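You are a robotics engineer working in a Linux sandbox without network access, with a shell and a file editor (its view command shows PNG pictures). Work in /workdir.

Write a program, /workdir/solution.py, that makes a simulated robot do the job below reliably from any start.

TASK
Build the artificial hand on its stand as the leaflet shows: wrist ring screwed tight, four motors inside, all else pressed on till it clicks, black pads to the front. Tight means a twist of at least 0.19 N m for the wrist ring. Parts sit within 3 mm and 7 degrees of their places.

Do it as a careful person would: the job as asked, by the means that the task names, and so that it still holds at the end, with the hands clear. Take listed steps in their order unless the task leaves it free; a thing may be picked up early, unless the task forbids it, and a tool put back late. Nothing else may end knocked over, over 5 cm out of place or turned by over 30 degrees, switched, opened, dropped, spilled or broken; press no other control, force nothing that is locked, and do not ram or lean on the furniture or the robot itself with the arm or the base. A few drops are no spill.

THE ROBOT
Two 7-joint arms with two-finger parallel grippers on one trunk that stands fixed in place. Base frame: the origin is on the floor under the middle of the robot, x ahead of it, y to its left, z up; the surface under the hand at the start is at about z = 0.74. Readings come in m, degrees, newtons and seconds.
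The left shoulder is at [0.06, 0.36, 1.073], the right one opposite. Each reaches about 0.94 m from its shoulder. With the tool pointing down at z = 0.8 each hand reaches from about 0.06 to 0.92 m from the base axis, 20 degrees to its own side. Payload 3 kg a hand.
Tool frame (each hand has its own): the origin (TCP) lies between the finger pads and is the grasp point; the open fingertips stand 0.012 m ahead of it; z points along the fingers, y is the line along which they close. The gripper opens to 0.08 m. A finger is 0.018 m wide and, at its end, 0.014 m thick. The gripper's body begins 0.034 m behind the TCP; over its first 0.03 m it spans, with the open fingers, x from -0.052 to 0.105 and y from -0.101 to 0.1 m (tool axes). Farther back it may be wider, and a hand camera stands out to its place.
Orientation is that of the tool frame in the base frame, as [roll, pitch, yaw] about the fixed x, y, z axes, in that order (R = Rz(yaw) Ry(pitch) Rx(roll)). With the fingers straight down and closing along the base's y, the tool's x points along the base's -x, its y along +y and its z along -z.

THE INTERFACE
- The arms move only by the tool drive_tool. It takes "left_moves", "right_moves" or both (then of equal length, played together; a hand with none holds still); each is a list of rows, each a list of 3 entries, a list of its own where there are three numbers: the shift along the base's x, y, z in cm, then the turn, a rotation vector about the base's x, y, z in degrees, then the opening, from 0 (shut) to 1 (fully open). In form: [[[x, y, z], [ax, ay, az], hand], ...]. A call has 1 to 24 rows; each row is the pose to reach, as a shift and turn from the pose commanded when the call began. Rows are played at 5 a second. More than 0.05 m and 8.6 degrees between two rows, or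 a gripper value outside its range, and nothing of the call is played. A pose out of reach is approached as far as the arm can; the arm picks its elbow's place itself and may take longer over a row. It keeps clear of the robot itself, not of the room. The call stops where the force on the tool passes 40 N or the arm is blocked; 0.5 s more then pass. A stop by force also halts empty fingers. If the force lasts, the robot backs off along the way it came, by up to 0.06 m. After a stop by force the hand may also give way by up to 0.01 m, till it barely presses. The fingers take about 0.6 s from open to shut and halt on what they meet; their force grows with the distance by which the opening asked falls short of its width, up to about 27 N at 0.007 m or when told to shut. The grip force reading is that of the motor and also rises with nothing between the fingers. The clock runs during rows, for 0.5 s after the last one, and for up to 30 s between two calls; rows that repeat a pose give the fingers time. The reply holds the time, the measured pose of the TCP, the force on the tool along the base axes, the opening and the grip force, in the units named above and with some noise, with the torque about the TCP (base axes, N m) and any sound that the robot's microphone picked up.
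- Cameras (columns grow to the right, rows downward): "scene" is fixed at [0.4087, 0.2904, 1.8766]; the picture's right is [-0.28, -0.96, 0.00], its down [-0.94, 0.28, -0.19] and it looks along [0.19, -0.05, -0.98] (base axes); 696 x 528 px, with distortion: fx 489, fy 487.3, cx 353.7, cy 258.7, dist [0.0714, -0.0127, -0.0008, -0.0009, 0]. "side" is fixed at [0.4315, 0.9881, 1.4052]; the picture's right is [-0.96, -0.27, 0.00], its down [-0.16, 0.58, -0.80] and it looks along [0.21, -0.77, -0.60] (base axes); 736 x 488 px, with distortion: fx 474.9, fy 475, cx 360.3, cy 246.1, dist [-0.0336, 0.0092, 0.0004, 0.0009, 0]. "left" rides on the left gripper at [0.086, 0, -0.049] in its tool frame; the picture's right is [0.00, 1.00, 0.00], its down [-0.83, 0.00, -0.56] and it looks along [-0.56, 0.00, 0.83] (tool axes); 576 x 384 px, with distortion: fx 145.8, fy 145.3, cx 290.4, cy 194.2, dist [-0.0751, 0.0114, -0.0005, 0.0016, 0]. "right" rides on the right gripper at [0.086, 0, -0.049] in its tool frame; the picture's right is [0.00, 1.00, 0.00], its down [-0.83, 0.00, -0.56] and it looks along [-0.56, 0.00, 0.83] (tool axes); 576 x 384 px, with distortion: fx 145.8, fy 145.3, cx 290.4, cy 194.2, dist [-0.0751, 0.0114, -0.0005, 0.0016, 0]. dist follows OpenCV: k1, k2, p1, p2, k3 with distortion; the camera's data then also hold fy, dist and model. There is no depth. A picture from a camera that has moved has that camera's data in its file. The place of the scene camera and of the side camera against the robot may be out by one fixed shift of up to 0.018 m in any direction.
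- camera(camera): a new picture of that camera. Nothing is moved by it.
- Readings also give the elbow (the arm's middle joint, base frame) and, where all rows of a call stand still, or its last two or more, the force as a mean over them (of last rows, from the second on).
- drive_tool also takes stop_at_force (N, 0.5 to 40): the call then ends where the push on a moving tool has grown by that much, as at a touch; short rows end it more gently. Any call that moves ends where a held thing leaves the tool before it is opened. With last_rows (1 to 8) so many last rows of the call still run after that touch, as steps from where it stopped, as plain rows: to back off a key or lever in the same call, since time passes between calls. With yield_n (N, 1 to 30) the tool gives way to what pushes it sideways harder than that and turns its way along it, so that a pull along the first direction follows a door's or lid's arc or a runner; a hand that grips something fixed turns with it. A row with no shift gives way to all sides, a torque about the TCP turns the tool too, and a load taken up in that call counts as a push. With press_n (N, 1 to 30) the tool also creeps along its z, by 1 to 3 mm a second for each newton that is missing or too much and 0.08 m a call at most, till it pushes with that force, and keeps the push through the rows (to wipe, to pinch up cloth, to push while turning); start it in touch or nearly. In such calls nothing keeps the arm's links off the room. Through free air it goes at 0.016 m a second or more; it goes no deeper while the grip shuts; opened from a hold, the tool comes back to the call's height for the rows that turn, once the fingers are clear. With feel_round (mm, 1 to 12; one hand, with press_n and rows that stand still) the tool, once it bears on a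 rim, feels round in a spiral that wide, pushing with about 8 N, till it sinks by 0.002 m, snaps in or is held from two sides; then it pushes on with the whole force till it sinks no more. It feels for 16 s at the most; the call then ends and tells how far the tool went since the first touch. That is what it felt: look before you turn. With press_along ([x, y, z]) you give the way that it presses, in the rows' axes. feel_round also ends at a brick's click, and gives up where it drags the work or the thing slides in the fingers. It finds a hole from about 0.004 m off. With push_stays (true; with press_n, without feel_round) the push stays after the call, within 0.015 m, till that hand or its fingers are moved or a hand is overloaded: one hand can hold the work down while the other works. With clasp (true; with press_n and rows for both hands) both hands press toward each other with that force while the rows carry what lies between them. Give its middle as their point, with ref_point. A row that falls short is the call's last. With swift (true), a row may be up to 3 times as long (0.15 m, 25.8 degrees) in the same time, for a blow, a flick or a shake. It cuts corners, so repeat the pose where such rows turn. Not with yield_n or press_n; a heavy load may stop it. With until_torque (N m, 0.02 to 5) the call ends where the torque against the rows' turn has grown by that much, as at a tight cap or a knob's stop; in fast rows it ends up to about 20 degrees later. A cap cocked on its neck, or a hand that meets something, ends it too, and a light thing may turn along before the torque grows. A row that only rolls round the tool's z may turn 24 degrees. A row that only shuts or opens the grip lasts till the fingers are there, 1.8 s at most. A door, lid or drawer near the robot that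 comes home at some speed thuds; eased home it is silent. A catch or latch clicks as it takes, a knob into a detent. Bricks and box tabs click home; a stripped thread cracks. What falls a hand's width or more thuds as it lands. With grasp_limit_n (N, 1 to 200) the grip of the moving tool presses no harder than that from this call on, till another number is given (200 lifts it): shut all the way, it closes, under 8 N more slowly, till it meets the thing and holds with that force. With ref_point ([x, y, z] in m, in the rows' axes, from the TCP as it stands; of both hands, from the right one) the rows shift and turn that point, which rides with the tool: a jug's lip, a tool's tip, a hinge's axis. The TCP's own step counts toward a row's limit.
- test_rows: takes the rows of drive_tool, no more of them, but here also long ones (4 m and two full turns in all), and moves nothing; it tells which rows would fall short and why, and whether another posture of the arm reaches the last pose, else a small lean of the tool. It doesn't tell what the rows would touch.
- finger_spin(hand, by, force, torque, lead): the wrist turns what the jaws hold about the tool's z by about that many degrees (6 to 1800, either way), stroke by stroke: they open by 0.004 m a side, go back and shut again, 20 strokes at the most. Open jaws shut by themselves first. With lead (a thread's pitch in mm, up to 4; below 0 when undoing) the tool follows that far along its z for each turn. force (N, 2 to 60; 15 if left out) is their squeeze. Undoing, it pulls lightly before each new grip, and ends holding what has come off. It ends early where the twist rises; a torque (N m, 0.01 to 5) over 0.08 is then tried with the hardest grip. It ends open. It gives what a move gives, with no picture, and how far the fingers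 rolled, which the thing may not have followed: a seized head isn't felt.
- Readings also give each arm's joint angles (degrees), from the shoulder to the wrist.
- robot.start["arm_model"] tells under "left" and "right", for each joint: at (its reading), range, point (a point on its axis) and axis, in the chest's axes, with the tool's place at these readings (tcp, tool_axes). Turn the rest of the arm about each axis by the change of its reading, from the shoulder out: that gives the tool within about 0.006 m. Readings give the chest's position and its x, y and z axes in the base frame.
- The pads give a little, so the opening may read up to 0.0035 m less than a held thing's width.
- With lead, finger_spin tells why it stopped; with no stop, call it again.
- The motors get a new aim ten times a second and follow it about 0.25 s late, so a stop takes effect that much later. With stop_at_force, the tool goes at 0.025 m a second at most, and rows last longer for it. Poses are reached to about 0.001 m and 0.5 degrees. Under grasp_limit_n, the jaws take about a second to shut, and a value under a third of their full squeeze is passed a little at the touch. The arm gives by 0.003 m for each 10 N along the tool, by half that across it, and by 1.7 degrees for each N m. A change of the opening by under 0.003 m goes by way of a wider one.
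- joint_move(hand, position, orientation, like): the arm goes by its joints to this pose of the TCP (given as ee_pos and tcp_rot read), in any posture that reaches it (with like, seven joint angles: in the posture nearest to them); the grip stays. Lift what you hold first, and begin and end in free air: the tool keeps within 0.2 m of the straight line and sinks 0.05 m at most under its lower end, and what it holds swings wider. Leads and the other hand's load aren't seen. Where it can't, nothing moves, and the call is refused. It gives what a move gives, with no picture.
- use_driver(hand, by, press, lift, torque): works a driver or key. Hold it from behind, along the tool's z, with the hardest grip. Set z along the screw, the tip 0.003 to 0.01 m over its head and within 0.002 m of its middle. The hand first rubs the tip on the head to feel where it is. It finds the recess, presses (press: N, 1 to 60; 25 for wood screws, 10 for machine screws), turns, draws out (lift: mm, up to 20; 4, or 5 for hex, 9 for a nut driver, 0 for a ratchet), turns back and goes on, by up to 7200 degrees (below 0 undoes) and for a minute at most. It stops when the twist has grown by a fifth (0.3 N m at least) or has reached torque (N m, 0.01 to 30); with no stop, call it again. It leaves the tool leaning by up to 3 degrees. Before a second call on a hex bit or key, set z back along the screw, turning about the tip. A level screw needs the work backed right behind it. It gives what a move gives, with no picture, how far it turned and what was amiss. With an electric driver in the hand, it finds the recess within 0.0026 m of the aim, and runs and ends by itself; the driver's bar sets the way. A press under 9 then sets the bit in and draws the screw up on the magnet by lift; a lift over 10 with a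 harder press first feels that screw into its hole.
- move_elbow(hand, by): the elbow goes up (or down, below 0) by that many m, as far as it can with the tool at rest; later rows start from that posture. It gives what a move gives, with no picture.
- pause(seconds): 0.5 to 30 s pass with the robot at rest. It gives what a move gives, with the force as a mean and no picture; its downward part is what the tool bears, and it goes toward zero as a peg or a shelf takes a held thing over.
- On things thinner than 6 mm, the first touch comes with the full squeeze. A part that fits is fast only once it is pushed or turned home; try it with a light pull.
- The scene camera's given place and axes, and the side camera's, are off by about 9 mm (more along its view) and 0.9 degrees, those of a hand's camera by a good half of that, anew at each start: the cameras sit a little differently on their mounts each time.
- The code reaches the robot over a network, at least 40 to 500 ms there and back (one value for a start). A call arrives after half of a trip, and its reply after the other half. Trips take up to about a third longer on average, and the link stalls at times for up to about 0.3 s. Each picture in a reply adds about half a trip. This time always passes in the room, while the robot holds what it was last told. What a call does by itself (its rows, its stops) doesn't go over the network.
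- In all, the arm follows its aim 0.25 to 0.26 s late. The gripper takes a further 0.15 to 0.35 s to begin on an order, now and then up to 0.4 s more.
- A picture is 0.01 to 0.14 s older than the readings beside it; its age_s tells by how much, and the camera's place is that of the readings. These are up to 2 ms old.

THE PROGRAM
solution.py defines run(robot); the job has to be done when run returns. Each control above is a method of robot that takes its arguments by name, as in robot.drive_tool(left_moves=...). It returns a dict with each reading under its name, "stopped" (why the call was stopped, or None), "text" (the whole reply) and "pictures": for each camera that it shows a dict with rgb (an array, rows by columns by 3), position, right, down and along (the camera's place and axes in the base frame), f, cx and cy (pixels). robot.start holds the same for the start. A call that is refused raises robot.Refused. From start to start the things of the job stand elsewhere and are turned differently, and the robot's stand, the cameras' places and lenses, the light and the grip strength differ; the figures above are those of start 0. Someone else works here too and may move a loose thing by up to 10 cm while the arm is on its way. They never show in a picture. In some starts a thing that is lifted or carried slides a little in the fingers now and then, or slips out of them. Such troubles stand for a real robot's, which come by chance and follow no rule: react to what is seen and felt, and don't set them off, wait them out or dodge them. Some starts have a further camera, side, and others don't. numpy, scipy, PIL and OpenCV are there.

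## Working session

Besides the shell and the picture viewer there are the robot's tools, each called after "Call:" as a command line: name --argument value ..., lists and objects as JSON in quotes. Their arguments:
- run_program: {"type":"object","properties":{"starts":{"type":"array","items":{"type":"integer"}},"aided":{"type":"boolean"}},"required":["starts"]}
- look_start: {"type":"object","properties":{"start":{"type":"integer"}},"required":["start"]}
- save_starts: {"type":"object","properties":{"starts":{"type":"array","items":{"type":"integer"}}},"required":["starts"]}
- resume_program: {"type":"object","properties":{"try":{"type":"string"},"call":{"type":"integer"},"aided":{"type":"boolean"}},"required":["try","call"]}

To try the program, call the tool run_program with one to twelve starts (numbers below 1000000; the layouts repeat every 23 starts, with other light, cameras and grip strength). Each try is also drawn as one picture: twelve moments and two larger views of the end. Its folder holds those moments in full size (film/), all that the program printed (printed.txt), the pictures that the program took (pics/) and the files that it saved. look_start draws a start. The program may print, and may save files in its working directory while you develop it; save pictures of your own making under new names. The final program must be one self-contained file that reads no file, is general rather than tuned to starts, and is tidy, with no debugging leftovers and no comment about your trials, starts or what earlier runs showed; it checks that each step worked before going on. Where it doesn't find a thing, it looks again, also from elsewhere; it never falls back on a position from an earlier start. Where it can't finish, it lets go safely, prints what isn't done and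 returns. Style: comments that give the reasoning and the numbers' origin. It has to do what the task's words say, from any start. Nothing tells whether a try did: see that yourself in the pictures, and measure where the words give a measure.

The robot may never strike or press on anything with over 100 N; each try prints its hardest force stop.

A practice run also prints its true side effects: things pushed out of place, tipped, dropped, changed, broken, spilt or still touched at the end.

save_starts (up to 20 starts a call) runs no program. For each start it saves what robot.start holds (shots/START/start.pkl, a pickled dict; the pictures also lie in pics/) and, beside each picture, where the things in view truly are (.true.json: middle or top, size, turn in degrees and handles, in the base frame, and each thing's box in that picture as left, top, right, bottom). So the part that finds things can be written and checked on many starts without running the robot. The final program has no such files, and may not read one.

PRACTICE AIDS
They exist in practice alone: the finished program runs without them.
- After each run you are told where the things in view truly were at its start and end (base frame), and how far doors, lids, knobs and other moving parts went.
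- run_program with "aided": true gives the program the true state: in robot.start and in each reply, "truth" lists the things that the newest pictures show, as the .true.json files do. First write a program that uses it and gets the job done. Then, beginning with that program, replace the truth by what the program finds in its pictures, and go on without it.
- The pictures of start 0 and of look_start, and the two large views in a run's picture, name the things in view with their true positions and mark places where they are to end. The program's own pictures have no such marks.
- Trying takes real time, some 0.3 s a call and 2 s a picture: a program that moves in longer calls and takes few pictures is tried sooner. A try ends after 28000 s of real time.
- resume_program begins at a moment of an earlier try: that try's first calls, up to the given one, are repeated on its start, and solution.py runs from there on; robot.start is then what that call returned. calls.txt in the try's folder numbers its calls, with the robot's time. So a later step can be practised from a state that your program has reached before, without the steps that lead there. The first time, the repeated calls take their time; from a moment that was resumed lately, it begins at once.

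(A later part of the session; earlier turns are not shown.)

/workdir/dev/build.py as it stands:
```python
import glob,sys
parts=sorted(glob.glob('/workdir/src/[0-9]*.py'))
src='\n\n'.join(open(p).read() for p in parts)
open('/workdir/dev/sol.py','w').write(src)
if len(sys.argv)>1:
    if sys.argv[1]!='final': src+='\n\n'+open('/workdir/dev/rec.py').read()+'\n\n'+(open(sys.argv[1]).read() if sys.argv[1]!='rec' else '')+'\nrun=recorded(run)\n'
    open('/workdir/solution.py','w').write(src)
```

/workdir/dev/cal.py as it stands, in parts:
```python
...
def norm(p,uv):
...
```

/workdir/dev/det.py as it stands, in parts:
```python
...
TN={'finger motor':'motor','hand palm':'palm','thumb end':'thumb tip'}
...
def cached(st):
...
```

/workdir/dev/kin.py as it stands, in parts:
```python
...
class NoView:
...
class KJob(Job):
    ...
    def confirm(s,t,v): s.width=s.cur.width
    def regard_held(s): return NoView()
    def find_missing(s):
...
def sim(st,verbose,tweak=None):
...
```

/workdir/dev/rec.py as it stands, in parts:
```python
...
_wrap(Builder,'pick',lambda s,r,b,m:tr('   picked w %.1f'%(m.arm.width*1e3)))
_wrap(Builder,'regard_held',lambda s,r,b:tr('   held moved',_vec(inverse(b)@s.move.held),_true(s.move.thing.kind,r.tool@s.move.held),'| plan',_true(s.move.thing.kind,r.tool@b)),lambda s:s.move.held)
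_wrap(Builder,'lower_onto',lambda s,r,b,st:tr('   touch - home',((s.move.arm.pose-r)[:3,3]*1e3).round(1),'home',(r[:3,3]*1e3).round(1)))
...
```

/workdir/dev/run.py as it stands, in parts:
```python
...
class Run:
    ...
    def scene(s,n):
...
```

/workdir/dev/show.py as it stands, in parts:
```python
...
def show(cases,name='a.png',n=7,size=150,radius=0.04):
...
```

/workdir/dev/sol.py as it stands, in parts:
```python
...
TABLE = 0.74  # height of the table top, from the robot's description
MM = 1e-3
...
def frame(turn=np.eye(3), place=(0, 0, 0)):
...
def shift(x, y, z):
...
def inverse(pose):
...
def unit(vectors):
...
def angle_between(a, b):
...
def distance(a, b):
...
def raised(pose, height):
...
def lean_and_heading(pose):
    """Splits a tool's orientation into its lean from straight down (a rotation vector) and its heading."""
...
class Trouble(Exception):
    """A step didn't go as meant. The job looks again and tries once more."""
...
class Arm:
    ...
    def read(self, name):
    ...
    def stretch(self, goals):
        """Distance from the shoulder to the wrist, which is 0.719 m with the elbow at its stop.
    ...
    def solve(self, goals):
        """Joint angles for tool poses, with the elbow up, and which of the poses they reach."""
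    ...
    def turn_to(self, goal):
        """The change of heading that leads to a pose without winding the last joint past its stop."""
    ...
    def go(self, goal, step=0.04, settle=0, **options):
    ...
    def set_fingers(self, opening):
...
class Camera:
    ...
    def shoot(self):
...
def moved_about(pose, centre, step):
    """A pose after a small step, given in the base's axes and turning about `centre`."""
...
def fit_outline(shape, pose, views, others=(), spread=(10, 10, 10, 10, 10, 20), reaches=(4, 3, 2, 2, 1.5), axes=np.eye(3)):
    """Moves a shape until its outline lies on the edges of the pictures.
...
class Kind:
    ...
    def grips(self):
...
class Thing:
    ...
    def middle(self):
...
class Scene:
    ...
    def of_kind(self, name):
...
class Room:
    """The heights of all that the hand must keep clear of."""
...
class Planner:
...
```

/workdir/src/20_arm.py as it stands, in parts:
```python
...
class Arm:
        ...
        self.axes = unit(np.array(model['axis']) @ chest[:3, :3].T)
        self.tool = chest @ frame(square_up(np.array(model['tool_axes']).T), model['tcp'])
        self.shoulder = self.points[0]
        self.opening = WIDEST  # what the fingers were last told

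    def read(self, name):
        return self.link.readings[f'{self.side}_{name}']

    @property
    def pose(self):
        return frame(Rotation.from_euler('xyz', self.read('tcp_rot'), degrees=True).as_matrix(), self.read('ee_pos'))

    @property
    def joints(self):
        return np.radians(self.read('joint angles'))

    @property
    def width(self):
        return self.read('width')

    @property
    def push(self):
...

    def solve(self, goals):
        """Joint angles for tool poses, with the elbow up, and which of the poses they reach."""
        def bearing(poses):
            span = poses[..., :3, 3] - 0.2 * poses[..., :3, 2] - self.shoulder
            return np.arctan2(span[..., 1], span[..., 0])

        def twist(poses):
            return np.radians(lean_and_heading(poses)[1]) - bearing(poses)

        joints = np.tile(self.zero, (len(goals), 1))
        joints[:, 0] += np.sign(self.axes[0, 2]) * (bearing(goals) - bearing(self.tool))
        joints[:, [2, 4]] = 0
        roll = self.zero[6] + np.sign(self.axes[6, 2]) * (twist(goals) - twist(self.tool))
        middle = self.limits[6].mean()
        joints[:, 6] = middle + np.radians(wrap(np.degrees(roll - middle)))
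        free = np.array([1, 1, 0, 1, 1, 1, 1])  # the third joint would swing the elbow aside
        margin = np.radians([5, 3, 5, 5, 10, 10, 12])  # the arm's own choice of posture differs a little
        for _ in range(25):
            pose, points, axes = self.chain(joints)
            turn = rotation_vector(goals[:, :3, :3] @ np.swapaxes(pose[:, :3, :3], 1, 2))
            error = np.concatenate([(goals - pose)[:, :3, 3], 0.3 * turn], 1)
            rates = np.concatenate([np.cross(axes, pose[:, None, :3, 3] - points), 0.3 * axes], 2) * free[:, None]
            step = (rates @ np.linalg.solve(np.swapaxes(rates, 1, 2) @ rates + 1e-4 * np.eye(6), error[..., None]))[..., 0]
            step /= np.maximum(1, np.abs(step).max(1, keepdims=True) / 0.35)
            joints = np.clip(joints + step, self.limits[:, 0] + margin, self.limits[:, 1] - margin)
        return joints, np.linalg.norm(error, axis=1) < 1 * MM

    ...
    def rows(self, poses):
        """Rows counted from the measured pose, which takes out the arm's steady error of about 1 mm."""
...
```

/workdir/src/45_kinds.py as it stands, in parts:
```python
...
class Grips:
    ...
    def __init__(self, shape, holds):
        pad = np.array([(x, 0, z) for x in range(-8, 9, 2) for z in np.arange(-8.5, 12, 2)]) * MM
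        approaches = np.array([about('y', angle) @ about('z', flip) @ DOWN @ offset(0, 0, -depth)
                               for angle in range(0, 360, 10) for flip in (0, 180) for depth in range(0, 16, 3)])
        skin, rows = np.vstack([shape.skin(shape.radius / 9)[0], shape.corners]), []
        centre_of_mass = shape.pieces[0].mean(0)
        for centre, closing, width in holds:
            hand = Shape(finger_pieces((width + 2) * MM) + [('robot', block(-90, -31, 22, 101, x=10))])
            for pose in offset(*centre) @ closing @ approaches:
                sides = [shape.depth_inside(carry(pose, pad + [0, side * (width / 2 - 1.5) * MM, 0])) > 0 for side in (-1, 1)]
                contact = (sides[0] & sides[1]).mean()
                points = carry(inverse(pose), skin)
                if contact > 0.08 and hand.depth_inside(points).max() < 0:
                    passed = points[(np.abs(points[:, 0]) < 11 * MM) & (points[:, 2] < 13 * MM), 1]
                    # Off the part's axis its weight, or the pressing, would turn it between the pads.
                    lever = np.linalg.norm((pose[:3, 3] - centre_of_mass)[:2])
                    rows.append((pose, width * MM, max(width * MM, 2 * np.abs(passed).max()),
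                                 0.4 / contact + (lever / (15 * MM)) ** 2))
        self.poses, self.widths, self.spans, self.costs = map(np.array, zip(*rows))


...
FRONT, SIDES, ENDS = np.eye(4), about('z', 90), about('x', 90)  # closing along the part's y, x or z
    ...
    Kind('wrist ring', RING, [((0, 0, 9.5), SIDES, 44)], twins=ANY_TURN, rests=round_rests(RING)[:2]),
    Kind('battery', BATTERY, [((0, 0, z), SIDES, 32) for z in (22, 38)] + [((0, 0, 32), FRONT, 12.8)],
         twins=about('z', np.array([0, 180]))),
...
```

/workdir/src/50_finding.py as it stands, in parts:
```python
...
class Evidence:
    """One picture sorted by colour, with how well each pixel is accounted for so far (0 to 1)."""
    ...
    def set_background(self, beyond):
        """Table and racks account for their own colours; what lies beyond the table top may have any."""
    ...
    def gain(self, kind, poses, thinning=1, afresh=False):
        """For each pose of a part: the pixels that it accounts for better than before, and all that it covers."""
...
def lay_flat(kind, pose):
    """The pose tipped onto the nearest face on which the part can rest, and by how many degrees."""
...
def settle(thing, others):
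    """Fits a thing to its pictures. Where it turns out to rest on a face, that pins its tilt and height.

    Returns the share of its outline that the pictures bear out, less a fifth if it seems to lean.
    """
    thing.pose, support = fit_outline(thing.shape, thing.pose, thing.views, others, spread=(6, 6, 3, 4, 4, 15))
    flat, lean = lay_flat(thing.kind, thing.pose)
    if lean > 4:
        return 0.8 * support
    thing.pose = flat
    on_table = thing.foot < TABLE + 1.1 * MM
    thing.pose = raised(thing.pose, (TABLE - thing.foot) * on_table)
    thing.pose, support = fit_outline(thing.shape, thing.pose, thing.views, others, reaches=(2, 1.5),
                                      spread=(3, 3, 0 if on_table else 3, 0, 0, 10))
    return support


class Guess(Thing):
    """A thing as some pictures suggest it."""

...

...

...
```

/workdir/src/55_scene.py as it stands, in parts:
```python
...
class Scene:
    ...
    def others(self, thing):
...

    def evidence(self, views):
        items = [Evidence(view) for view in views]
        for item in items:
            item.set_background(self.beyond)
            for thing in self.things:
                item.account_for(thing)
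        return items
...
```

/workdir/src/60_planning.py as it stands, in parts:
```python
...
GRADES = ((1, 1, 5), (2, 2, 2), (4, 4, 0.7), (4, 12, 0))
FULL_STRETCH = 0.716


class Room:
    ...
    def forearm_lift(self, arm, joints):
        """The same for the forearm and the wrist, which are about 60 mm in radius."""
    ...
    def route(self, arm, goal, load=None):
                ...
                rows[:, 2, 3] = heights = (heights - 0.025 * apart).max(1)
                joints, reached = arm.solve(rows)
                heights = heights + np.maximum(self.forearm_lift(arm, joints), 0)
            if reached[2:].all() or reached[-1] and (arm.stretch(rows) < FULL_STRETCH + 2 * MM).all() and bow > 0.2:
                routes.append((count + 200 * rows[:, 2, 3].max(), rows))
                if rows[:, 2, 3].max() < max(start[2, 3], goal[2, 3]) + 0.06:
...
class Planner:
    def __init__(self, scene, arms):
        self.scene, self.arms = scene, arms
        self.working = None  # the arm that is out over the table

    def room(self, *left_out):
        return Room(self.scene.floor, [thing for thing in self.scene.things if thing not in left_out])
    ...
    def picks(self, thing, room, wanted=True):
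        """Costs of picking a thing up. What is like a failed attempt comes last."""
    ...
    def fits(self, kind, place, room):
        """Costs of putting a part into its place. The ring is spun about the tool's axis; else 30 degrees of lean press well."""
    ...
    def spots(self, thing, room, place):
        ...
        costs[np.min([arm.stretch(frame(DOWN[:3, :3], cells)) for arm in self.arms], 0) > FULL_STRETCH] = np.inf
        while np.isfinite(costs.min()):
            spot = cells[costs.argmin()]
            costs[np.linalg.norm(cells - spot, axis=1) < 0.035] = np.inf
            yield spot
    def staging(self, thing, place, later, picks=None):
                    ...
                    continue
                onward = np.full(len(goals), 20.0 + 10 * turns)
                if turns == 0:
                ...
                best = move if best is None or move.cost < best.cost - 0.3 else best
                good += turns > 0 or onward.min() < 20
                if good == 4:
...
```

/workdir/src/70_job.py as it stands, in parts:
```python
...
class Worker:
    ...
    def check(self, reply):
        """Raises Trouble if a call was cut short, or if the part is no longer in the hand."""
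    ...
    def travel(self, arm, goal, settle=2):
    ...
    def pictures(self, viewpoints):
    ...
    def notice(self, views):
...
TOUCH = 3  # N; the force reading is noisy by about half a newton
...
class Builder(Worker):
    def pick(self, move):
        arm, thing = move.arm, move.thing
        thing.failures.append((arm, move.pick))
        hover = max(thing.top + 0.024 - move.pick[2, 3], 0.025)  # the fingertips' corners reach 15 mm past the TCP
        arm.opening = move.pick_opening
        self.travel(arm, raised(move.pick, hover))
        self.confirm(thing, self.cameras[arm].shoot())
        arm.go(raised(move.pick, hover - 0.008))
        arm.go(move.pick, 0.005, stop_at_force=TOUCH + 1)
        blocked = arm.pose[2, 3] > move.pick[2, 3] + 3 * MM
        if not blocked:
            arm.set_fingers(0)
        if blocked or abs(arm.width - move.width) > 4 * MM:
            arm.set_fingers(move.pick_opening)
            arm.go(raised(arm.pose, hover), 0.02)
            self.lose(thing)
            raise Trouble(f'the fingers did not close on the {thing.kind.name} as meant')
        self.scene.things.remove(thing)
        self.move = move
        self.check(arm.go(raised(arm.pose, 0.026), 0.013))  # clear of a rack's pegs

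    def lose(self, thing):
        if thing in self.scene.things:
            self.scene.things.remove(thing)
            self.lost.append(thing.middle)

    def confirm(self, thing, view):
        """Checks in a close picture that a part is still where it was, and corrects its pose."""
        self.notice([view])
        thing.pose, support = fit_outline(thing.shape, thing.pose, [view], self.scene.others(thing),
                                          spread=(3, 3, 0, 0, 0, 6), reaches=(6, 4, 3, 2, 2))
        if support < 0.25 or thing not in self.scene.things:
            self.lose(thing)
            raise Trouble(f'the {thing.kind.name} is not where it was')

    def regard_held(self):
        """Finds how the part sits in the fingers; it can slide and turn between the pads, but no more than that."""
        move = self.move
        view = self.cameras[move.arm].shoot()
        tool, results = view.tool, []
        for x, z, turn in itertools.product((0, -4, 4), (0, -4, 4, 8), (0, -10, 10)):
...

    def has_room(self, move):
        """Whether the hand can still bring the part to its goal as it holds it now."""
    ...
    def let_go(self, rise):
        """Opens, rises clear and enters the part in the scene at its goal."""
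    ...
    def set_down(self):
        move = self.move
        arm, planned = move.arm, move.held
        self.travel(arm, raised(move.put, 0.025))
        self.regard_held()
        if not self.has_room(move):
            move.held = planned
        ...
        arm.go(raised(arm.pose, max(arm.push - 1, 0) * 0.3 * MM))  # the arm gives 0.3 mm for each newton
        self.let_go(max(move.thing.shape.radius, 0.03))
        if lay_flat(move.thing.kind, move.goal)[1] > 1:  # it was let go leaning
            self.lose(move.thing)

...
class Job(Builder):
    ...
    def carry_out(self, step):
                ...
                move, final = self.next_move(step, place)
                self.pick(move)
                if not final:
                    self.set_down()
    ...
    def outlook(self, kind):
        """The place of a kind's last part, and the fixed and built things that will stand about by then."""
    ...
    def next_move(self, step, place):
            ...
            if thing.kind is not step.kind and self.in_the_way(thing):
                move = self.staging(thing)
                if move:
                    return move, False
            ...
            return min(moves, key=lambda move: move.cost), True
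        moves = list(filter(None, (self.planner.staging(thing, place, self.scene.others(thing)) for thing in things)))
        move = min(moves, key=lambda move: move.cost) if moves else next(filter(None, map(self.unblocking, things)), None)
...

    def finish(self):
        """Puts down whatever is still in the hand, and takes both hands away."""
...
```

```bash
cd /workdir; python - <<'E'
p='src/50_finding.py'; s=open(p).read()
s=s.replace('''class Guess(Thing):
''','''def refit(item, kind, poses, others, **options):
    """Fits a part to one picture from several first guesses, of which the first is the likeliest.

    Edges and colours count alike. Returns the best pose, and the share of its outline that is borne out.
    """
    poses, supports = map(np.array, zip(*(fit_outline(kind.shape, pose, [item.view], others, **options) for pose in poses)))
    gains, areas = item.gain(kind, poses)
    best = (supports + gains / (areas.max() + 20) + 0.08 * (np.arange(len(poses)) == 0)).argmax()
    return poses[best], supports[best]


class Guess(Thing):
''')
s=s.replace('''    """Fits a thing to its pictures. Where it turns out to rest on a face, that pins its tilt and height.

    Returns the share of its outline that the pictures bear out, less a fifth if it seems to lean.
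    """
    thing.pose, support = fit_outline(thing.shape, thing.pose, thing.views, others, spread=(6, 6, 3, 4, 4, 15))
    flat, lean = lay_flat(thing.kind, thing.pose)
    if lean > 4:
        return 0.8 * support
    thing.pose = flat
    on_table = thing.foot < TABLE + 1.1 * MM
    thing.pose = raised(thing.pose, (TABLE - thing.foot) * on_table)
    thing.pose, support = fit_outline(thing.shape, thing.pose, thing.views, others, reaches=(2, 1.5),
                                      spread=(3, 3, 0 if on_table else 3, 0, 0, 10))
    return support
''','''    """Fits a thing to its pictures. Unless it clearly leans, it rests on a face, which pins its tilt and height.

    Returns the share of its outline that the pictures bear out, less a fifth if it leans.
    """
    free, free_support = fit_outline(thing.shape, thing.pose, thing.views, others, spread=(6, 6, 3, 4, 4, 15))
    thing.pose, lean = lay_flat(thing.kind, free)
    on_table = thing.foot < TABLE + 1.1 * MM
    thing.pose = raised(thing.pose, (TABLE - thing.foot) * on_table)
    thing.pose, support = fit_outline(thing.shape, thing.pose, thing.views, others, reaches=(2, 1.5),
                                      spread=(3, 3, 0 if on_table else 3, 0, 0, 10))
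    if lean > 4 and support < 0.8 * free_support:
        thing.pose, support = free, 0.8 * free_support
    return support
''')
open(p,'w').write(s)

p='src/55_scene.py'; s=open(p).read()
s=s.replace('''    def evidence(self, views):
        items = [Evidence(view) for view in views]
        for item in items:
            item.set_background(self.beyond)
            for thing in self.things:
''','''    def evidence(self, views, left_out=None):
        items = [Evidence(view) for view in views]
        for item in items:
            item.set_background(self.beyond)
            for thing in self.others(left_out):
''')
open(p,'w').write(s)

p='src/70_job.py'; s=open(p).read()
a=s.index("    def pick(self, move):"); b=s.index("    def has_room(")
s=s[:a]+'''    def pick(self, move):
        """Takes the part up, unless a close look shows it so far off that the move must be planned anew."""
        arm, thing, planned = move.arm, move.thing, move.pick
        thing.failures.append((arm, planned))
        hover = max(thing.top + 0.024 - planned[2, 3], 0.025)  # the fingertips' corners reach 15 mm past the TCP
        arm.opening = move.pick_opening
        self.travel(arm, raised(planned, hover))
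        self.confirm(thing, self.cameras[arm].shoot())
        if distance(planned, move.pick) > 3 * MM or angle_between(planned, move.pick) > 6:
            thing.failures.pop()
            return False
        arm.go(raised(move.pick, hover - 0.008))
        arm.go(move.pick, 0.005, stop_at_force=TOUCH + 1)
        blocked = arm.pose[2, 3] > move.pick[2, 3] + 3 * MM
        if not blocked:
            arm.set_fingers(0)
        if blocked or abs(arm.width - move.width) > 4 * MM:
            arm.set_fingers(move.pick_opening)
            arm.go(raised(arm.pose, hover), 0.02)
            self.lose(thing)
            raise Trouble(f'the fingers did not close on the {thing.kind.name} as meant')
        x, _, z = (inverse(arm.pose) @ move.pick)[:3, 3]  # the arm's own error; along y the fingers centre the part
        move.held = shift(x, 0, z) @ move.held
        self.scene.things.remove(thing)
        self.move = move
        self.check(arm.go(raised(arm.pose, 0.026), 0.013))  # clear of a rack's pegs
        return True

    def lose(self, thing):
        if thing in self.scene.things:
            self.scene.things.remove(thing)
            self.lost.append(thing.middle)

    def confirm(self, thing, view):
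        """Checks in a close picture that a part is still where it was, and corrects its pose."""
        item, = self.scene.evidence([view], thing)
        steps = itertools.product(*[np.arange(-12, 13, 3) * MM] * 2, [0], [0], [0], np.radians([-15, 0, 15]))
        poses = np.array([moved_about(thing.pose, thing.middle, np.array(step)) for step in steps])
        poses = np.r_[thing.pose[None], poses[np.argsort(-item.gain(thing.kind, poses, 2)[0])[:5]]]
        pose, support = refit(item, thing.kind, poses, self.scene.others(thing), reaches=(4, 3, 2, 2),
                              spread=(3, 3, 0, 0, 0, 6))
        thing.pose = min(pose @ thing.kind.twins, key=lambda twin: angle_between(twin, thing.pose))
        self.notice([view])
        if support < 0.25 or thing not in self.scene.things:
            self.lose(thing)
            raise Trouble(f'the {thing.kind.name} is not where it was')

    def regard_held(self):
        """Finds how far the part has slid between the pads.

        One picture can't tell a slide down from one sideways, so it is taken to have followed its weight.
        """
        move = self.move
        item, = self.scene.evidence([self.cameras[move.arm].shoot()])
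        tool = item.view.tool
        slides = np.array([0, -6, -3, 3, 6, 9, 12, 15])[:, None] * MM * unit(tool[2, :3] * [-1, 0, -1])
        pose, _ = refit(item, move.thing.kind, tool @ frame(place=slides) @ move.held, self.scene.things,
                        axes=tool[:3, :3], spread=(0.3, 0.5, 0.7, 0.3, 0.3, 0.3), reaches=(3, 2, 2))
        move.held = inverse(tool) @ pose

'''+s[b:]
s=s.replace('''                self.pick(move)
                if not final:''','''                if not self.pick(move):
                    continue
                if not final:''')
open(p,'w').write(s)
E
sed -i "s/_true(s.move.thing.kind,r.tool@s.move.held),'| plan',_true(s.move.thing.kind,r.tool@b)/_true(s.move.thing.kind,s.move.arm.pose@s.move.held),'| plan',_true(s.move.thing.kind,s.move.arm.pose@b)/" dev/rec.py
python dev/build.py; cd dev; python - <<'E'
p='kin.py'; s=open(p).read()
s=s.replace("    def regard_held(s): return NoView()","    def regard_held(s): pass")
open(p,'w').write(s)
E
cat > t.py <<'E'
from kin import *
old=Room.route
def route(s,arm,goal,load=None):
    try: return old(s,arm,goal,load)
    except Trouble:
        pickle.dump((s.maps[0],arm.side,arm.pose,goal,load,arm.width,arm.opening),open('/tmp/route.pkl','wb'))
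        print('FAIL',arm.side,vec(arm.pose),lean_and_heading(arm.pose)[1],vec(goal),lean_and_heading(goal),load is None,arm.stretch(goal),arm.stretch(arm.pose),arm.solve(goal[None]), arm.turn_to(goal)); raise SystemExit
Room.route=route
sim(1,0)
E
OMP_NUM_THREADS=1 python t.py
```

```text
FAIL right [853.07 -84.84 791.   -53.67 143.6   26.39] 40.987752573052695 [669.82  10.68 790.   -16.5  149.66  17.01] (array([ 0.2736, -0.4708,  0.    ]), np.float64(12.583844584126926)) False 0.5522833409447351 0.691052411254104 (array([[ 0.5855,  0.8195,  0.    ,  1.8578,  0.2739, -0.0853,  0.0844]]), array([False])) -28.403907988925766
```

```bash
cd /workdir; python - <<'E'
p='src/20_arm.py'; s=open(p).read()
s=s.replace('''    def solve(self, goals):
        """Joint angles for tool poses, with the elbow up, and which of the poses they reach."""''','''    def solve(self, goals, tolerance=1 * MM):
        """Joint angles for tool poses, with the elbow up, and which of the poses they reach."""''')
s=s.replace("return joints, np.linalg.norm(error, axis=1) < 1 * MM","return joints, np.linalg.norm(error, axis=1) < tolerance")
open(p,'w').write(s)

p='src/45_kinds.py'; s=open(p).read()
s=s.replace("for angle in range(0, 360, 10) for flip","for angle in (-5, 5, *range(0, 360, 10)) for flip")
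s=s.replace("[((0, 0, z), SIDES, 32) for z in (22, 38)] + [((0, 0, 32), FRONT, 12.8)]","[((0, y, z), SIDES, 32) for y, z in ((0, 22), (0, 38), (-3, 38), (3, 38))]\n         + [((0, 0, 32), FRONT, 12.8)]")
open(p,'w').write(s)

p='src/60_planning.py'; s=open(p).read()
s=s.replace('''                joints, reached = arm.solve(rows)
                heights = heights + np.maximum(self.forearm_lift(arm, joints), 0)
            if reached[2:].all() or reached[-1] and (arm.stretch(rows) < FULL_STRETCH + 2 * MM).all() and bow > 0.2:
''','''                joints, reached = arm.solve(rows, 20 * MM)  # the arm makes up for so much by swinging its elbow
                heights = heights + np.maximum(self.forearm_lift(arm, joints), 0)
            if (reached[2:].all() or reached[-1] and bow > 0.2) and arm.stretch(rows[2:]).max(initial=0) < FULL_STRETCH + 2 * MM:
''')
s=s.replace('''        self.working = None  # the arm that is out over the table
''','''        self.working = None  # the arm that is out over the table
        self.shunned = []  # spots where setting a part down went wrong
''')
s=s.replace('''        while np.isfinite(costs.min()):
            spot = cells[costs.argmin()]
''','''        for spot in self.shunned:
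            costs += 0.3 * (np.linalg.norm((cells - spot)[:, :2], axis=1) < 0.06)
        while np.isfinite(costs.min()):
            spot = cells[costs.argmin()]
''')
s=s.replace("onward = np.full(len(goals), 20.0 + 10 * turns)","onward = np.full(len(goals), NO_WAY_ON + 10.0 * turns)").replace("onward.min() < 20","onward.min() < NO_WAY_ON")
s=s.replace("FULL_STRETCH = 0.716\n","FULL_STRETCH = 0.716\nNO_WAY_ON = 40  # the cost of setting a part down where it can't go straight to its place from\n")
open(p,'w').write(s)

p='src/70_job.py'; s=open(p).read()
s=s.replace('''        arm, planned = move.arm, move.held
        self.travel(arm, raised(move.put, 0.025))
''','''        arm, planned = move.arm, move.held
        self.planner.shunned.append(move.goal[:3, 3])
        self.travel(arm, raised(move.put, 0.025))
''')
s=s.replace('''        self.let_go(max(move.thing.shape.radius, 0.03))
''','''        self.let_go(max(move.thing.shape.radius, 0.03))
        self.planner.shunned.pop()
''')
a=s.index("        moves = list(filter(None, (self.planner.staging(thing, place, self.scene.others(thing))"); b=s.index("    def finish(")
s=s[:a]+'''        moves = filter(None, (self.planner.staging(thing, place, self.scene.others(thing)) for thing in things))
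        moves = [move for move in moves if move.cost < NO_WAY_ON or not move.thing.upright]
        move = min(moves, key=lambda move: move.cost) if moves else self.unblocking(things, place)
        if move is None:
            raise Trouble('no way to grip it was found')
        return move, False

    def staging(self, thing):
        return self.planner.staging(thing, *self.outlook(thing.kind))

    def unblocking(self, things, place=None):
        """A move of a neighbour that keeps the hand from some parts, or from a place."""
        def gap(other):
            return min(np.linalg.norm((other.middle - point)[:2]) for point in points)

        def helps(other):
            if place is not None and np.isinf(self.planner.fits(things[0].kind, place, self.planner.room(*things))[0].min()):
                return np.isfinite(self.planner.fits(things[0].kind, place, self.planner.room(*things, other))[0].min())
            return any(np.isfinite(self.planner.picks(thing, self.planner.room(thing, other))[0].min()) for thing in things)

        points = [thing.middle for thing in things] + ([] if place is None else [place[:3, 3]])
        near = [other for other in self.scene.loose if other not in things and gap(other) < 0.16]
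        return next(filter(None, map(self.staging, sorted(near, key=lambda other: (not helps(other), gap(other))))), None)

'''+s[b:]
s=s.replace("                move = self.staging(thing)\n","                move = self.staging(thing) or self.unblocking([thing])\n")
open(p,'w').write(s)

p='src/45_kinds.py'; s=open(p).read()
s=s.replace('''    @property
    def foot(self):''','''    @property
    def upright(self):
        return self.pose[2, 2] > np.cos(np.radians(10))

    @property
    def foot(self):''')
open(p,'w').write(s)
E
python dev/build.py; cd dev; export OMP_NUM_THREADS=1; (timeout 570 python kin.py 0 0 2 4 6 8 10 12 14 16 18 20 22 > /tmp/k1.txt 2>&1 &) ; timeout 570 python kin.py 0 1 3 5 7 9 11 13 15 17 19 21 > /tmp/k2.txt 2>&1; sleep 25; cat /tmp/k1.txt /tmp/k2.txt
```

```text
0 done 18 stagings 3 worst 7.5 robot s 491 calls 235 cpu 17 top 1.02
2 done 18 stagings 3 worst 3.5 robot s 499 calls 235 cpu 19 top 1.02
4 done 18 stagings 5 worst 4.1 robot s 536 calls 256 cpu 22 top 1.02
6 done 18 stagings 7 worst 5.7 robot s 585 calls 279 cpu 23 top 1.02
8 done 18 stagings 5 worst 5.5 robot s 536 calls 257 cpu 22 top 1.02
10 done 18 stagings 4 worst 4.0 robot s 496 calls 241 cpu 18 top 1.03
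12 done 18 stagings 2 worst 7.4 robot s 483 calls 228 cpu 13 top 1.02
14 done 18 stagings 4 worst 3.3 robot s 514 calls 244 cpu 17 top 1.02
16 done 18 stagings 5 worst 3.7 robot s 521 calls 253 cpu 22 top 1.02
.run(); j.finish()
         ~~~~~^^
  File "/workdir/dev/sol.py", line 1898, in run
    self.carry_out(step)
    ~~~~~~~~~~~~~~^^^^^^
  File "/workdir/dev/sol.py", line 1924, in carry_out
    raise Trouble(f'the {step.kind.name} could not be fitted')
sol.Trouble: the finger link could not be fitted

18 done 13 stagings 43 worst 2.7 robot s 981 calls 612 cpu 50 top 1.00
20 done 18 stagings 4 worst 3.1 robot s 479 calls 235 cpu 13 top 1.03
22 done 18 stagings 4 worst 3.5 robot s 513 calls 246 cpu 18 top 1.02
1 done 18 stagings 5 worst 4.2 robot s 537 calls 256 cpu 20 top 1.02
3 done 18 stagings 8 worst 3.3 robot s 603 calls 293 cpu 29 top 1.02
5 done 18 stagings 3 worst 10.6 robot s 476 calls 229 cpu 20 top 1.02
7 done 18 stagings 4 worst 3.4 robot s 514 calls 247 cpu 20 top 1.02
y: j.run(); j.finish()
         ~~~~~^^
  File "/workdir/dev/sol.py", line 1898, in run
    self.carry_out(step)
    ~~~~~~~~~~~~~~^^^^^^
  File "/workdir/dev/sol.py", line 1924, in carry_out
    raise Trouble(f'the {step.kind.name} could not be fitted')
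sol.Trouble: the battery could not be fitted

9 done 7 stagings 40 worst 2.6 robot s 771 calls 514 cpu 55 top 0.93
11 done 18 stagings 2 worst 6.2 robot s 426 calls 211 cpu 12 top 1.02
fingertip: no way to grip it was found
fingertip: no way to grip it was found
fingertip: no way to grip it was found
fingertip: no way to grip it was found
fingertip: no way to grip it was found
fingertip: no way to grip it was found
fingertip: no way to grip it was found
 j.run(); j.finish()
         ~~~~~^^
  File "/workdir/dev/sol.py", line 1898, in run
    self.carry_out(step)
    ~~~~~~~~~~~~~~^^^^^^
  File "/workdir/dev/sol.py", line 1924, in carry_out
    raise Trouble(f'the {step.kind.name} could not be fitted')
sol.Trouble: the fingertip could not be fitted

13 done 17 stagings 4 worst 3.5 robot s 471 calls 228 cpu 24 top 1.02
 try: j.run(); j.finish()
         ~~~~~^^
  File "/workdir/dev/sol.py", line 1898, in run
    self.carry_out(step)
    ~~~~~~~~~~~~~~^^^^^^
  File "/workdir/dev/sol.py", line 1924, in carry_out
    raise Trouble(f'the {step.kind.name} could not be fitted')
sol.Trouble: the palm could not be fitted

15 done 1 stagings 41 worst 0.7 robot s 719 calls 464 cpu 104 top 0.84
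17 done 18 stagings 6 worst 3.7 robot s 572 calls 270 cpu 23 top 1.02
19 done 18 stagings 4 worst 5.2 robot s 490 calls 237 cpu 16 top 1.03
21 done 18 stagings 4 worst 3.3 robot s 510 calls 243 cpu 16 top 1.02
```

```bash
cd /workdir/dev; export OMP_NUM_THREADS=1; (timeout 300 python kin.py 1 18 13 > /tmp/k1.txt 2>&1 &) ; timeout 300 python kin.py 1 9 15 > /tmp/k2.txt 2>&1; sleep 2; for f in /tmp/k1.txt /tmp/k2.txt; do grep -v "File\|~~\|raise\|self.carry\|^$" $f | awk '/ done /{n=0} {n++; if(n<10) print}'; done
```

```text
.run(); j.finish()
sol.Trouble: the finger link could not be fitted
18 done 13 stagings 43 worst 2.7 robot s 981 calls 612 cpu 54 top 1.00
    l palm [0.8  0.19] z0 pick -58/5 o12 put 30/5 o12 tcp[ 1. -1. 69.] w34 c2.8 -> [0.76 0.26] z0
    r battery [ 0.86 -0.31] z0 pick -14/10 o12 put 90/10 o12 tcp[ 0. -0. 32.] w13 c2.8 -> [ 0.69 -0.01] z0
    l finger link [0.66 0.13] z0 pick 8/0 o12 put -120/0 o12 tcp[-0. -0. 27.] w18 c2.9 -> [0.63 0.13] z0
    l finger link [0.84 0.39] z90 pick -21/0 o12 put -60/0 o12 tcp[-0. -6. 27.] w18 c51.1 -> [0.82 0.31] z90
    l finger link [0.83 0.29] z90 pick -60/0 o12 put -60/0 o12 tcp[-0. -6. 27.] w18 c50.9 -> [0.82 0.31] z90
    l finger link [0.83 0.29] z90 pick -60/0 o12 put -60/0 o12 tcp[-0. -6. 27.] w18 c50.9 -> [0.82 0.31] z90
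    l finger link [0.83 0.29] z90 pick -60/0 o12 put -60/0 o12 tcp[-0. -6. 27.] w18 c50.9 -> [0.82 0.31] z90
    l finger link [0.83 0.29] z90 pick -60/0 o12 put -60/0 o12 tcp[-0. -6. 27.] w18 c50.9 -> [0.82 0.31] z90
13 done 17 stagings 4 worst 3.5 robot s 471 calls 228 cpu 24 top 1.02
    r battery [ 0.69 -0.26] z0 pick 81/0 o12 put 15/0 o12 tcp[-0.  0. 35.] w13 c2.7 -> [ 0.71 -0.01] z0
    l finger link [0.75 0.19] z0 pick -92/20 o12 put -135/20 o12 tcp[ 0. -1. 27.] w20 c5.0 -> [0.75 0.25] z0
    l finger link [0.9  0.59] z0 pick -22/40 o12 put -105/40 o12 tcp[ 6. -1. 34.] w20 c7.9 -> [0.79 0.27] z0
    l fingertip [0.69 0.18] z0 pick -49/10 o12 put -15/10 o12 tcp[-0. -2. 24.] w18 c3.4 -> [0.69 0.23] z0
y: j.run(); j.finish()
sol.Trouble: the battery could not be fitted
9 done 7 stagings 40 worst 2.6 robot s 771 calls 514 cpu 64 top 0.93
    l battery [ 0.53 -0.21] z180 pick -176/60 o12 put -60/30 o12 tcp[ -0. -13.  14.] w32 c56.3 -> [0.76 0.31] z90
    l battery [0.77 0.29] z90 pick -60/0 o12 put -45/0 o12 tcp[-0. -9. 22.] w32 c51.2 -> [0.75 0.31] z90
    l battery [0.77 0.29] z90 pick -45/0 o12 put -45/0 o12 tcp[-0. -9. 22.] w32 c51.2 -> [0.75 0.31] z90
    l battery [0.77 0.29] z90 pick -45/0 o12 put -45/0 o12 tcp[-0. -9. 22.] w32 c51.2 -> [0.75 0.31] z90
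    l battery [0.77 0.29] z90 pick -45/0 o12 put -45/0 o12 tcp[-0. -9. 22.] w32 c51.2 -> [0.75 0.31] z90
    l battery [0.77 0.29] z90 pick -45/0 o12 put -45/0 o12 tcp[-0. -9. 22.] w32 c51.2 -> [0.75 0.31] z90
    l battery [0.77 0.29] z90 pick -45/0 o12 put -45/0 o12 tcp[-0. -9. 22.] w32 c51.2 -> [0.75 0.31] z90
    l battery [0.77 0.29] z90 pick -45/0 o12 put -45/0 o12 tcp[-0. -9. 22.] w32 c51.2 -> [0.75 0.31] z90
15 done 1 stagings 41 worst 0.7 robot s 719 calls 464 cpu 110 top 0.84
    l wrist ring [0.83 0.31] z0 pick -113/5 o12 put -120/5 o12 tcp[-0. -1. 15.] w44 c1.9 -> [0.69 0.23] z0
    l finger link [0.78 0.22] z0 pick -48/0 o12 put -90/0 o12 tcp[-0. -0. 27.] w18 c3.2 -> [0.79 0.27] z0
    l knuckle bar [0.66 0.04] z0 pick 173/0 o12 put -105/0 o12 tcp[-0. -1. 16.] w32 c1.7 -> [0.67 0.01] z0
    l fingertip [0.64 0.15] z0 pick 14/0 o12 put -15/0 o12 tcp[-0. -2. 27.] w18 c3.4 -> [0.63 0.11] z0
    l fingertip [0.63 0.11] z0 pick -15/0 o12 put -15/0 o12 tcp[-0. -2. 24.] w18 c3.3 -> [0.63 0.11] z0
    l fingertip [0.63 0.11] z0 pick -15/0 o12 put -15/0 o12 tcp[-0. -2. 24.] w18 c3.3 -> [0.63 0.11] z0
    l fingertip [0.63 0.11] z0 pick -15/0 o12 put -15/0 o12 tcp[-0. -2. 24.] w18 c3.3 -> [0.63 0.11] z0
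    l fingertip [0.63 0.11] z0 pick -15/0 o12 put -15/0 o12 tcp[-0. -2. 24.] w18 c3.3 -> [0.63 0.11] z0
```

```bash
cd /workdir/dev; cat > t.py <<'E'
from kin import *
from show import show
cases=[]
for st,name in ((9,'battery'),(15,'palm'),(13,'fingertip'),(18,'finger link')):
    link,arms,cams,V,sc=cached(st); pl=Planner(sc,list(arms.values()))
    for t in sc.of_kind(name):
        c=pl.picks(t,pl.room(t))[0]; c0=pl.picks(t,Room(np.full_like(sc.floor,TABLE),[]))[0]; c1=pl.picks(t,Room(np.full_like(sc.floor,TABLE),sc.things[:1]))[0]
        print(st,name,t.middle.round(3),vec(t.pose)[2:],c.min((1,2)).round(1),np.isfinite(c).sum(),c0.min((1,2)).round(1),c1.min((1,2)).round(1))
        if name!='finger link' and (name!='fingertip' or np.isinf(c.min())): cases.append((st,t.middle))
    print('leaflet',vec(sc.things[0].pose),sc.things[0].shape.corners[:,1].min(),sc.things[0].shape.corners[:,1].max())
show(cases,radius=0.06,size=180)
E
OMP_NUM_THREADS=1 python t.py
```

```text
9 battery [ 0.535 -0.206  0.764] [ 786.19 -131.62  122.78    0.  ] [0. 0.] 914 [0. 0.] [0. 0.]
leaflet [871.81  78.12 740.     0.     0.   -10.6 ] -0.1565673914661649 0.2754326085338351
15 palm [0.948 0.369 0.777] [740.    -0.     0.   -95.14] [inf inf] 0 [inf inf] [inf inf]
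leaflet [923.95 -30.07 740.     0.     0.    14.43] -0.18115535662527746 0.25284464337472257
13 fingertip [0.832 0.039 0.762] [740.    -0.    -0.   120.28] [inf inf] 0 [1.  0.9] [1.  0.9]
13 fingertip [0.689 0.18  0.762] [ 740.     -0.     -0.   -139.22] [0. 2.] 90 [0.  0.4] [0.  0.4]
13 fingertip [0.637 0.017 0.762] [740.    0.   -0.  -10.7] [0. 0.] 432 [0. 0.] [0. 0.]
13 fingertip [ 0.71  -0.088  0.762] [ 740.   -0.    0. -175.] [0.1 0. ] 323 [0.1 0. ] [0.1 0. ]
leaflet [917.93  34.13 740.     0.     0.    -7.85] -0.13413352029483064 0.29986647970516933
18 finger link [0.657 0.126 0.765] [740.     0.     0.    98.05] [0.1 0.1] 285 [0. 0.] [0. 0.]
18 finger link [0.837 0.386 0.75 ] [749.   -58.13  84.34 -84.34] [5.7 inf] 1 [0.1 inf] [0.1 inf]
18 finger link [0.834 0.304 0.765] [740.     0.    -0.   -73.91] [ 0. inf] 120 [ 0. inf] [ 0. inf]
18 finger link [0.617 0.58  0.765] [740.     0.     0.   -37.44] [ 0. inf] 244 [ 0. inf] [ 0. inf]
leaflet [935.05 107.24 740.     0.     0.    15.01] -0.2718428837721619 0.16415711622783807
```

View /workdir/v/a.png

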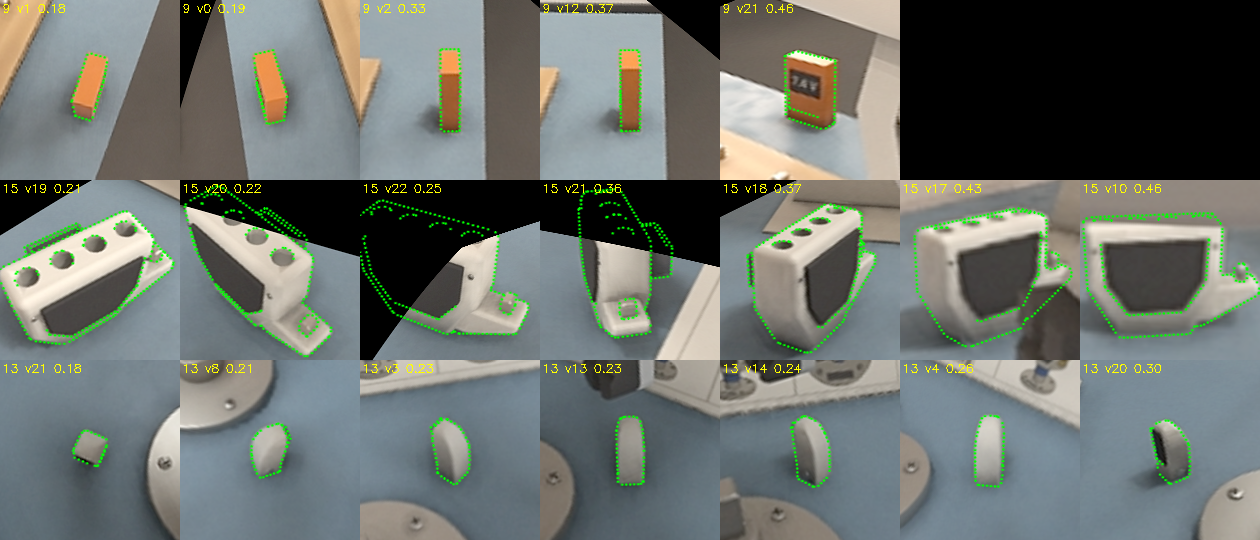

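```bash
cd /workdir/dev; cat > t.py <<'E'
from kin import *
for st in range(23):
    link,arms,cams,V,sc=cached(st); pl=Planner(sc,list(arms.values()))
    t0=link.robot.start.get('truth') or []
    for t in sc.loose:
        c=pl.picks(t,pl.room(t))[0]+t.kind.grips.costs; c1=pl.picks(t,Room(sc.floor,sc.things[:1]+sc.of_kind('stand')))[0]+t.kind.grips.costs
        if c.min()>3.5:
            near=[x for x in t0 if TN.get(x['name'],x['name'])==t.kind.name]; d=min([np.linalg.norm(t.middle-x['centre']) for x in near]+[9])
            print(st,t.kind.name,t.middle.round(3),'yaw %.0f'%np.degrees(np.arctan2(t.pose[1,0],t.pose[0,0])),'up' if t.upright else 'lying','cost %.1f'%c.min(),'without loose %.1f'%c1.min(),'from start %.3f'%d,flush=True)
E
OMP_NUM_THREADS=1 python t.py
```

```text
0 knuckle bar [0.875 0.088 0.758] yaw 126 up cost 3.7 without loose 3.7 from start 0.001
0 fingertip [0.79  0.016 0.762] yaw 101 up cost 4.0 without loose 4.0 from start 0.001
1 fingertip [ 0.854 -0.085  0.762] yaw 43 up cost 3.6 without loose 1.6 from start 0.001
3 thumb tip [ 0.866 -0.013  0.758] yaw 67 up cost 6.0 without loose 3.7 from start 9.000
5 knuckle bar [0.841 0.066 0.758] yaw 111 up cost inf without loose 2.9 from start 0.001
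6 palm [0.913 0.192 0.777] yaw -71 up cost 5.3 without loose 5.3 from start 0.001
6 finger link [0.621 0.265 0.749] yaw -20 lying cost inf without loose 1.0 from start 0.001
7 knuckle bar [ 0.879 -0.043  0.758] yaw -177 up cost inf without loose 3.5 from start 0.000
13 fingertip [0.832 0.039 0.762] yaw 120 up cost inf without loose inf from start 0.000
13 finger link [0.901 0.589 0.765] yaw 158 up cost 3.5 without loose 3.5 from start 0.001
15 palm [0.948 0.369 0.777] yaw -95 up cost inf without loose inf from start 0.001
17 palm [0.888 0.186 0.777] yaw 73 up cost 4.9 without loose 4.9 from start 0.000
18 finger link [0.837 0.386 0.75 ] yaw -111 lying cost 7.7 without loose 1.0 from start 0.001
```

```bash
cd /workdir; ls; wc -l src/*; ls runs | tail -5; ls dev
```

```text
dev
pics
runs
shots
solution.py
src
start0
v
    16 src/00_head.py
   107 src/10_geometry.py
   144 src/20_arm.py
   182 src/30_shapes.py
   263 src/40_views.py
   158 src/45_kinds.py
   315 src/50_finding.py
   137 src/55_scene.py
   241 src/60_planning.py
   431 src/70_job.py
  1994 total
019_start21
019_start22
020_start2
021_start2
022_start2
__pycache__
bench.py
build.py
cache
cal.pkl
cal.py
col.pkl
data.py
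det.py
ex.py
fit2.py
fitall.py
fitshape.py
geo.py
kin.py
lib.py
load.py
models.py
rec.py
replay.py
run.py
sheet.py
show.py
slides.py
sol.py
survey.py
t.py
t2.py
tr.sh
x0left.npy
x0right.npy
x3left.npy
x3right.npy
```

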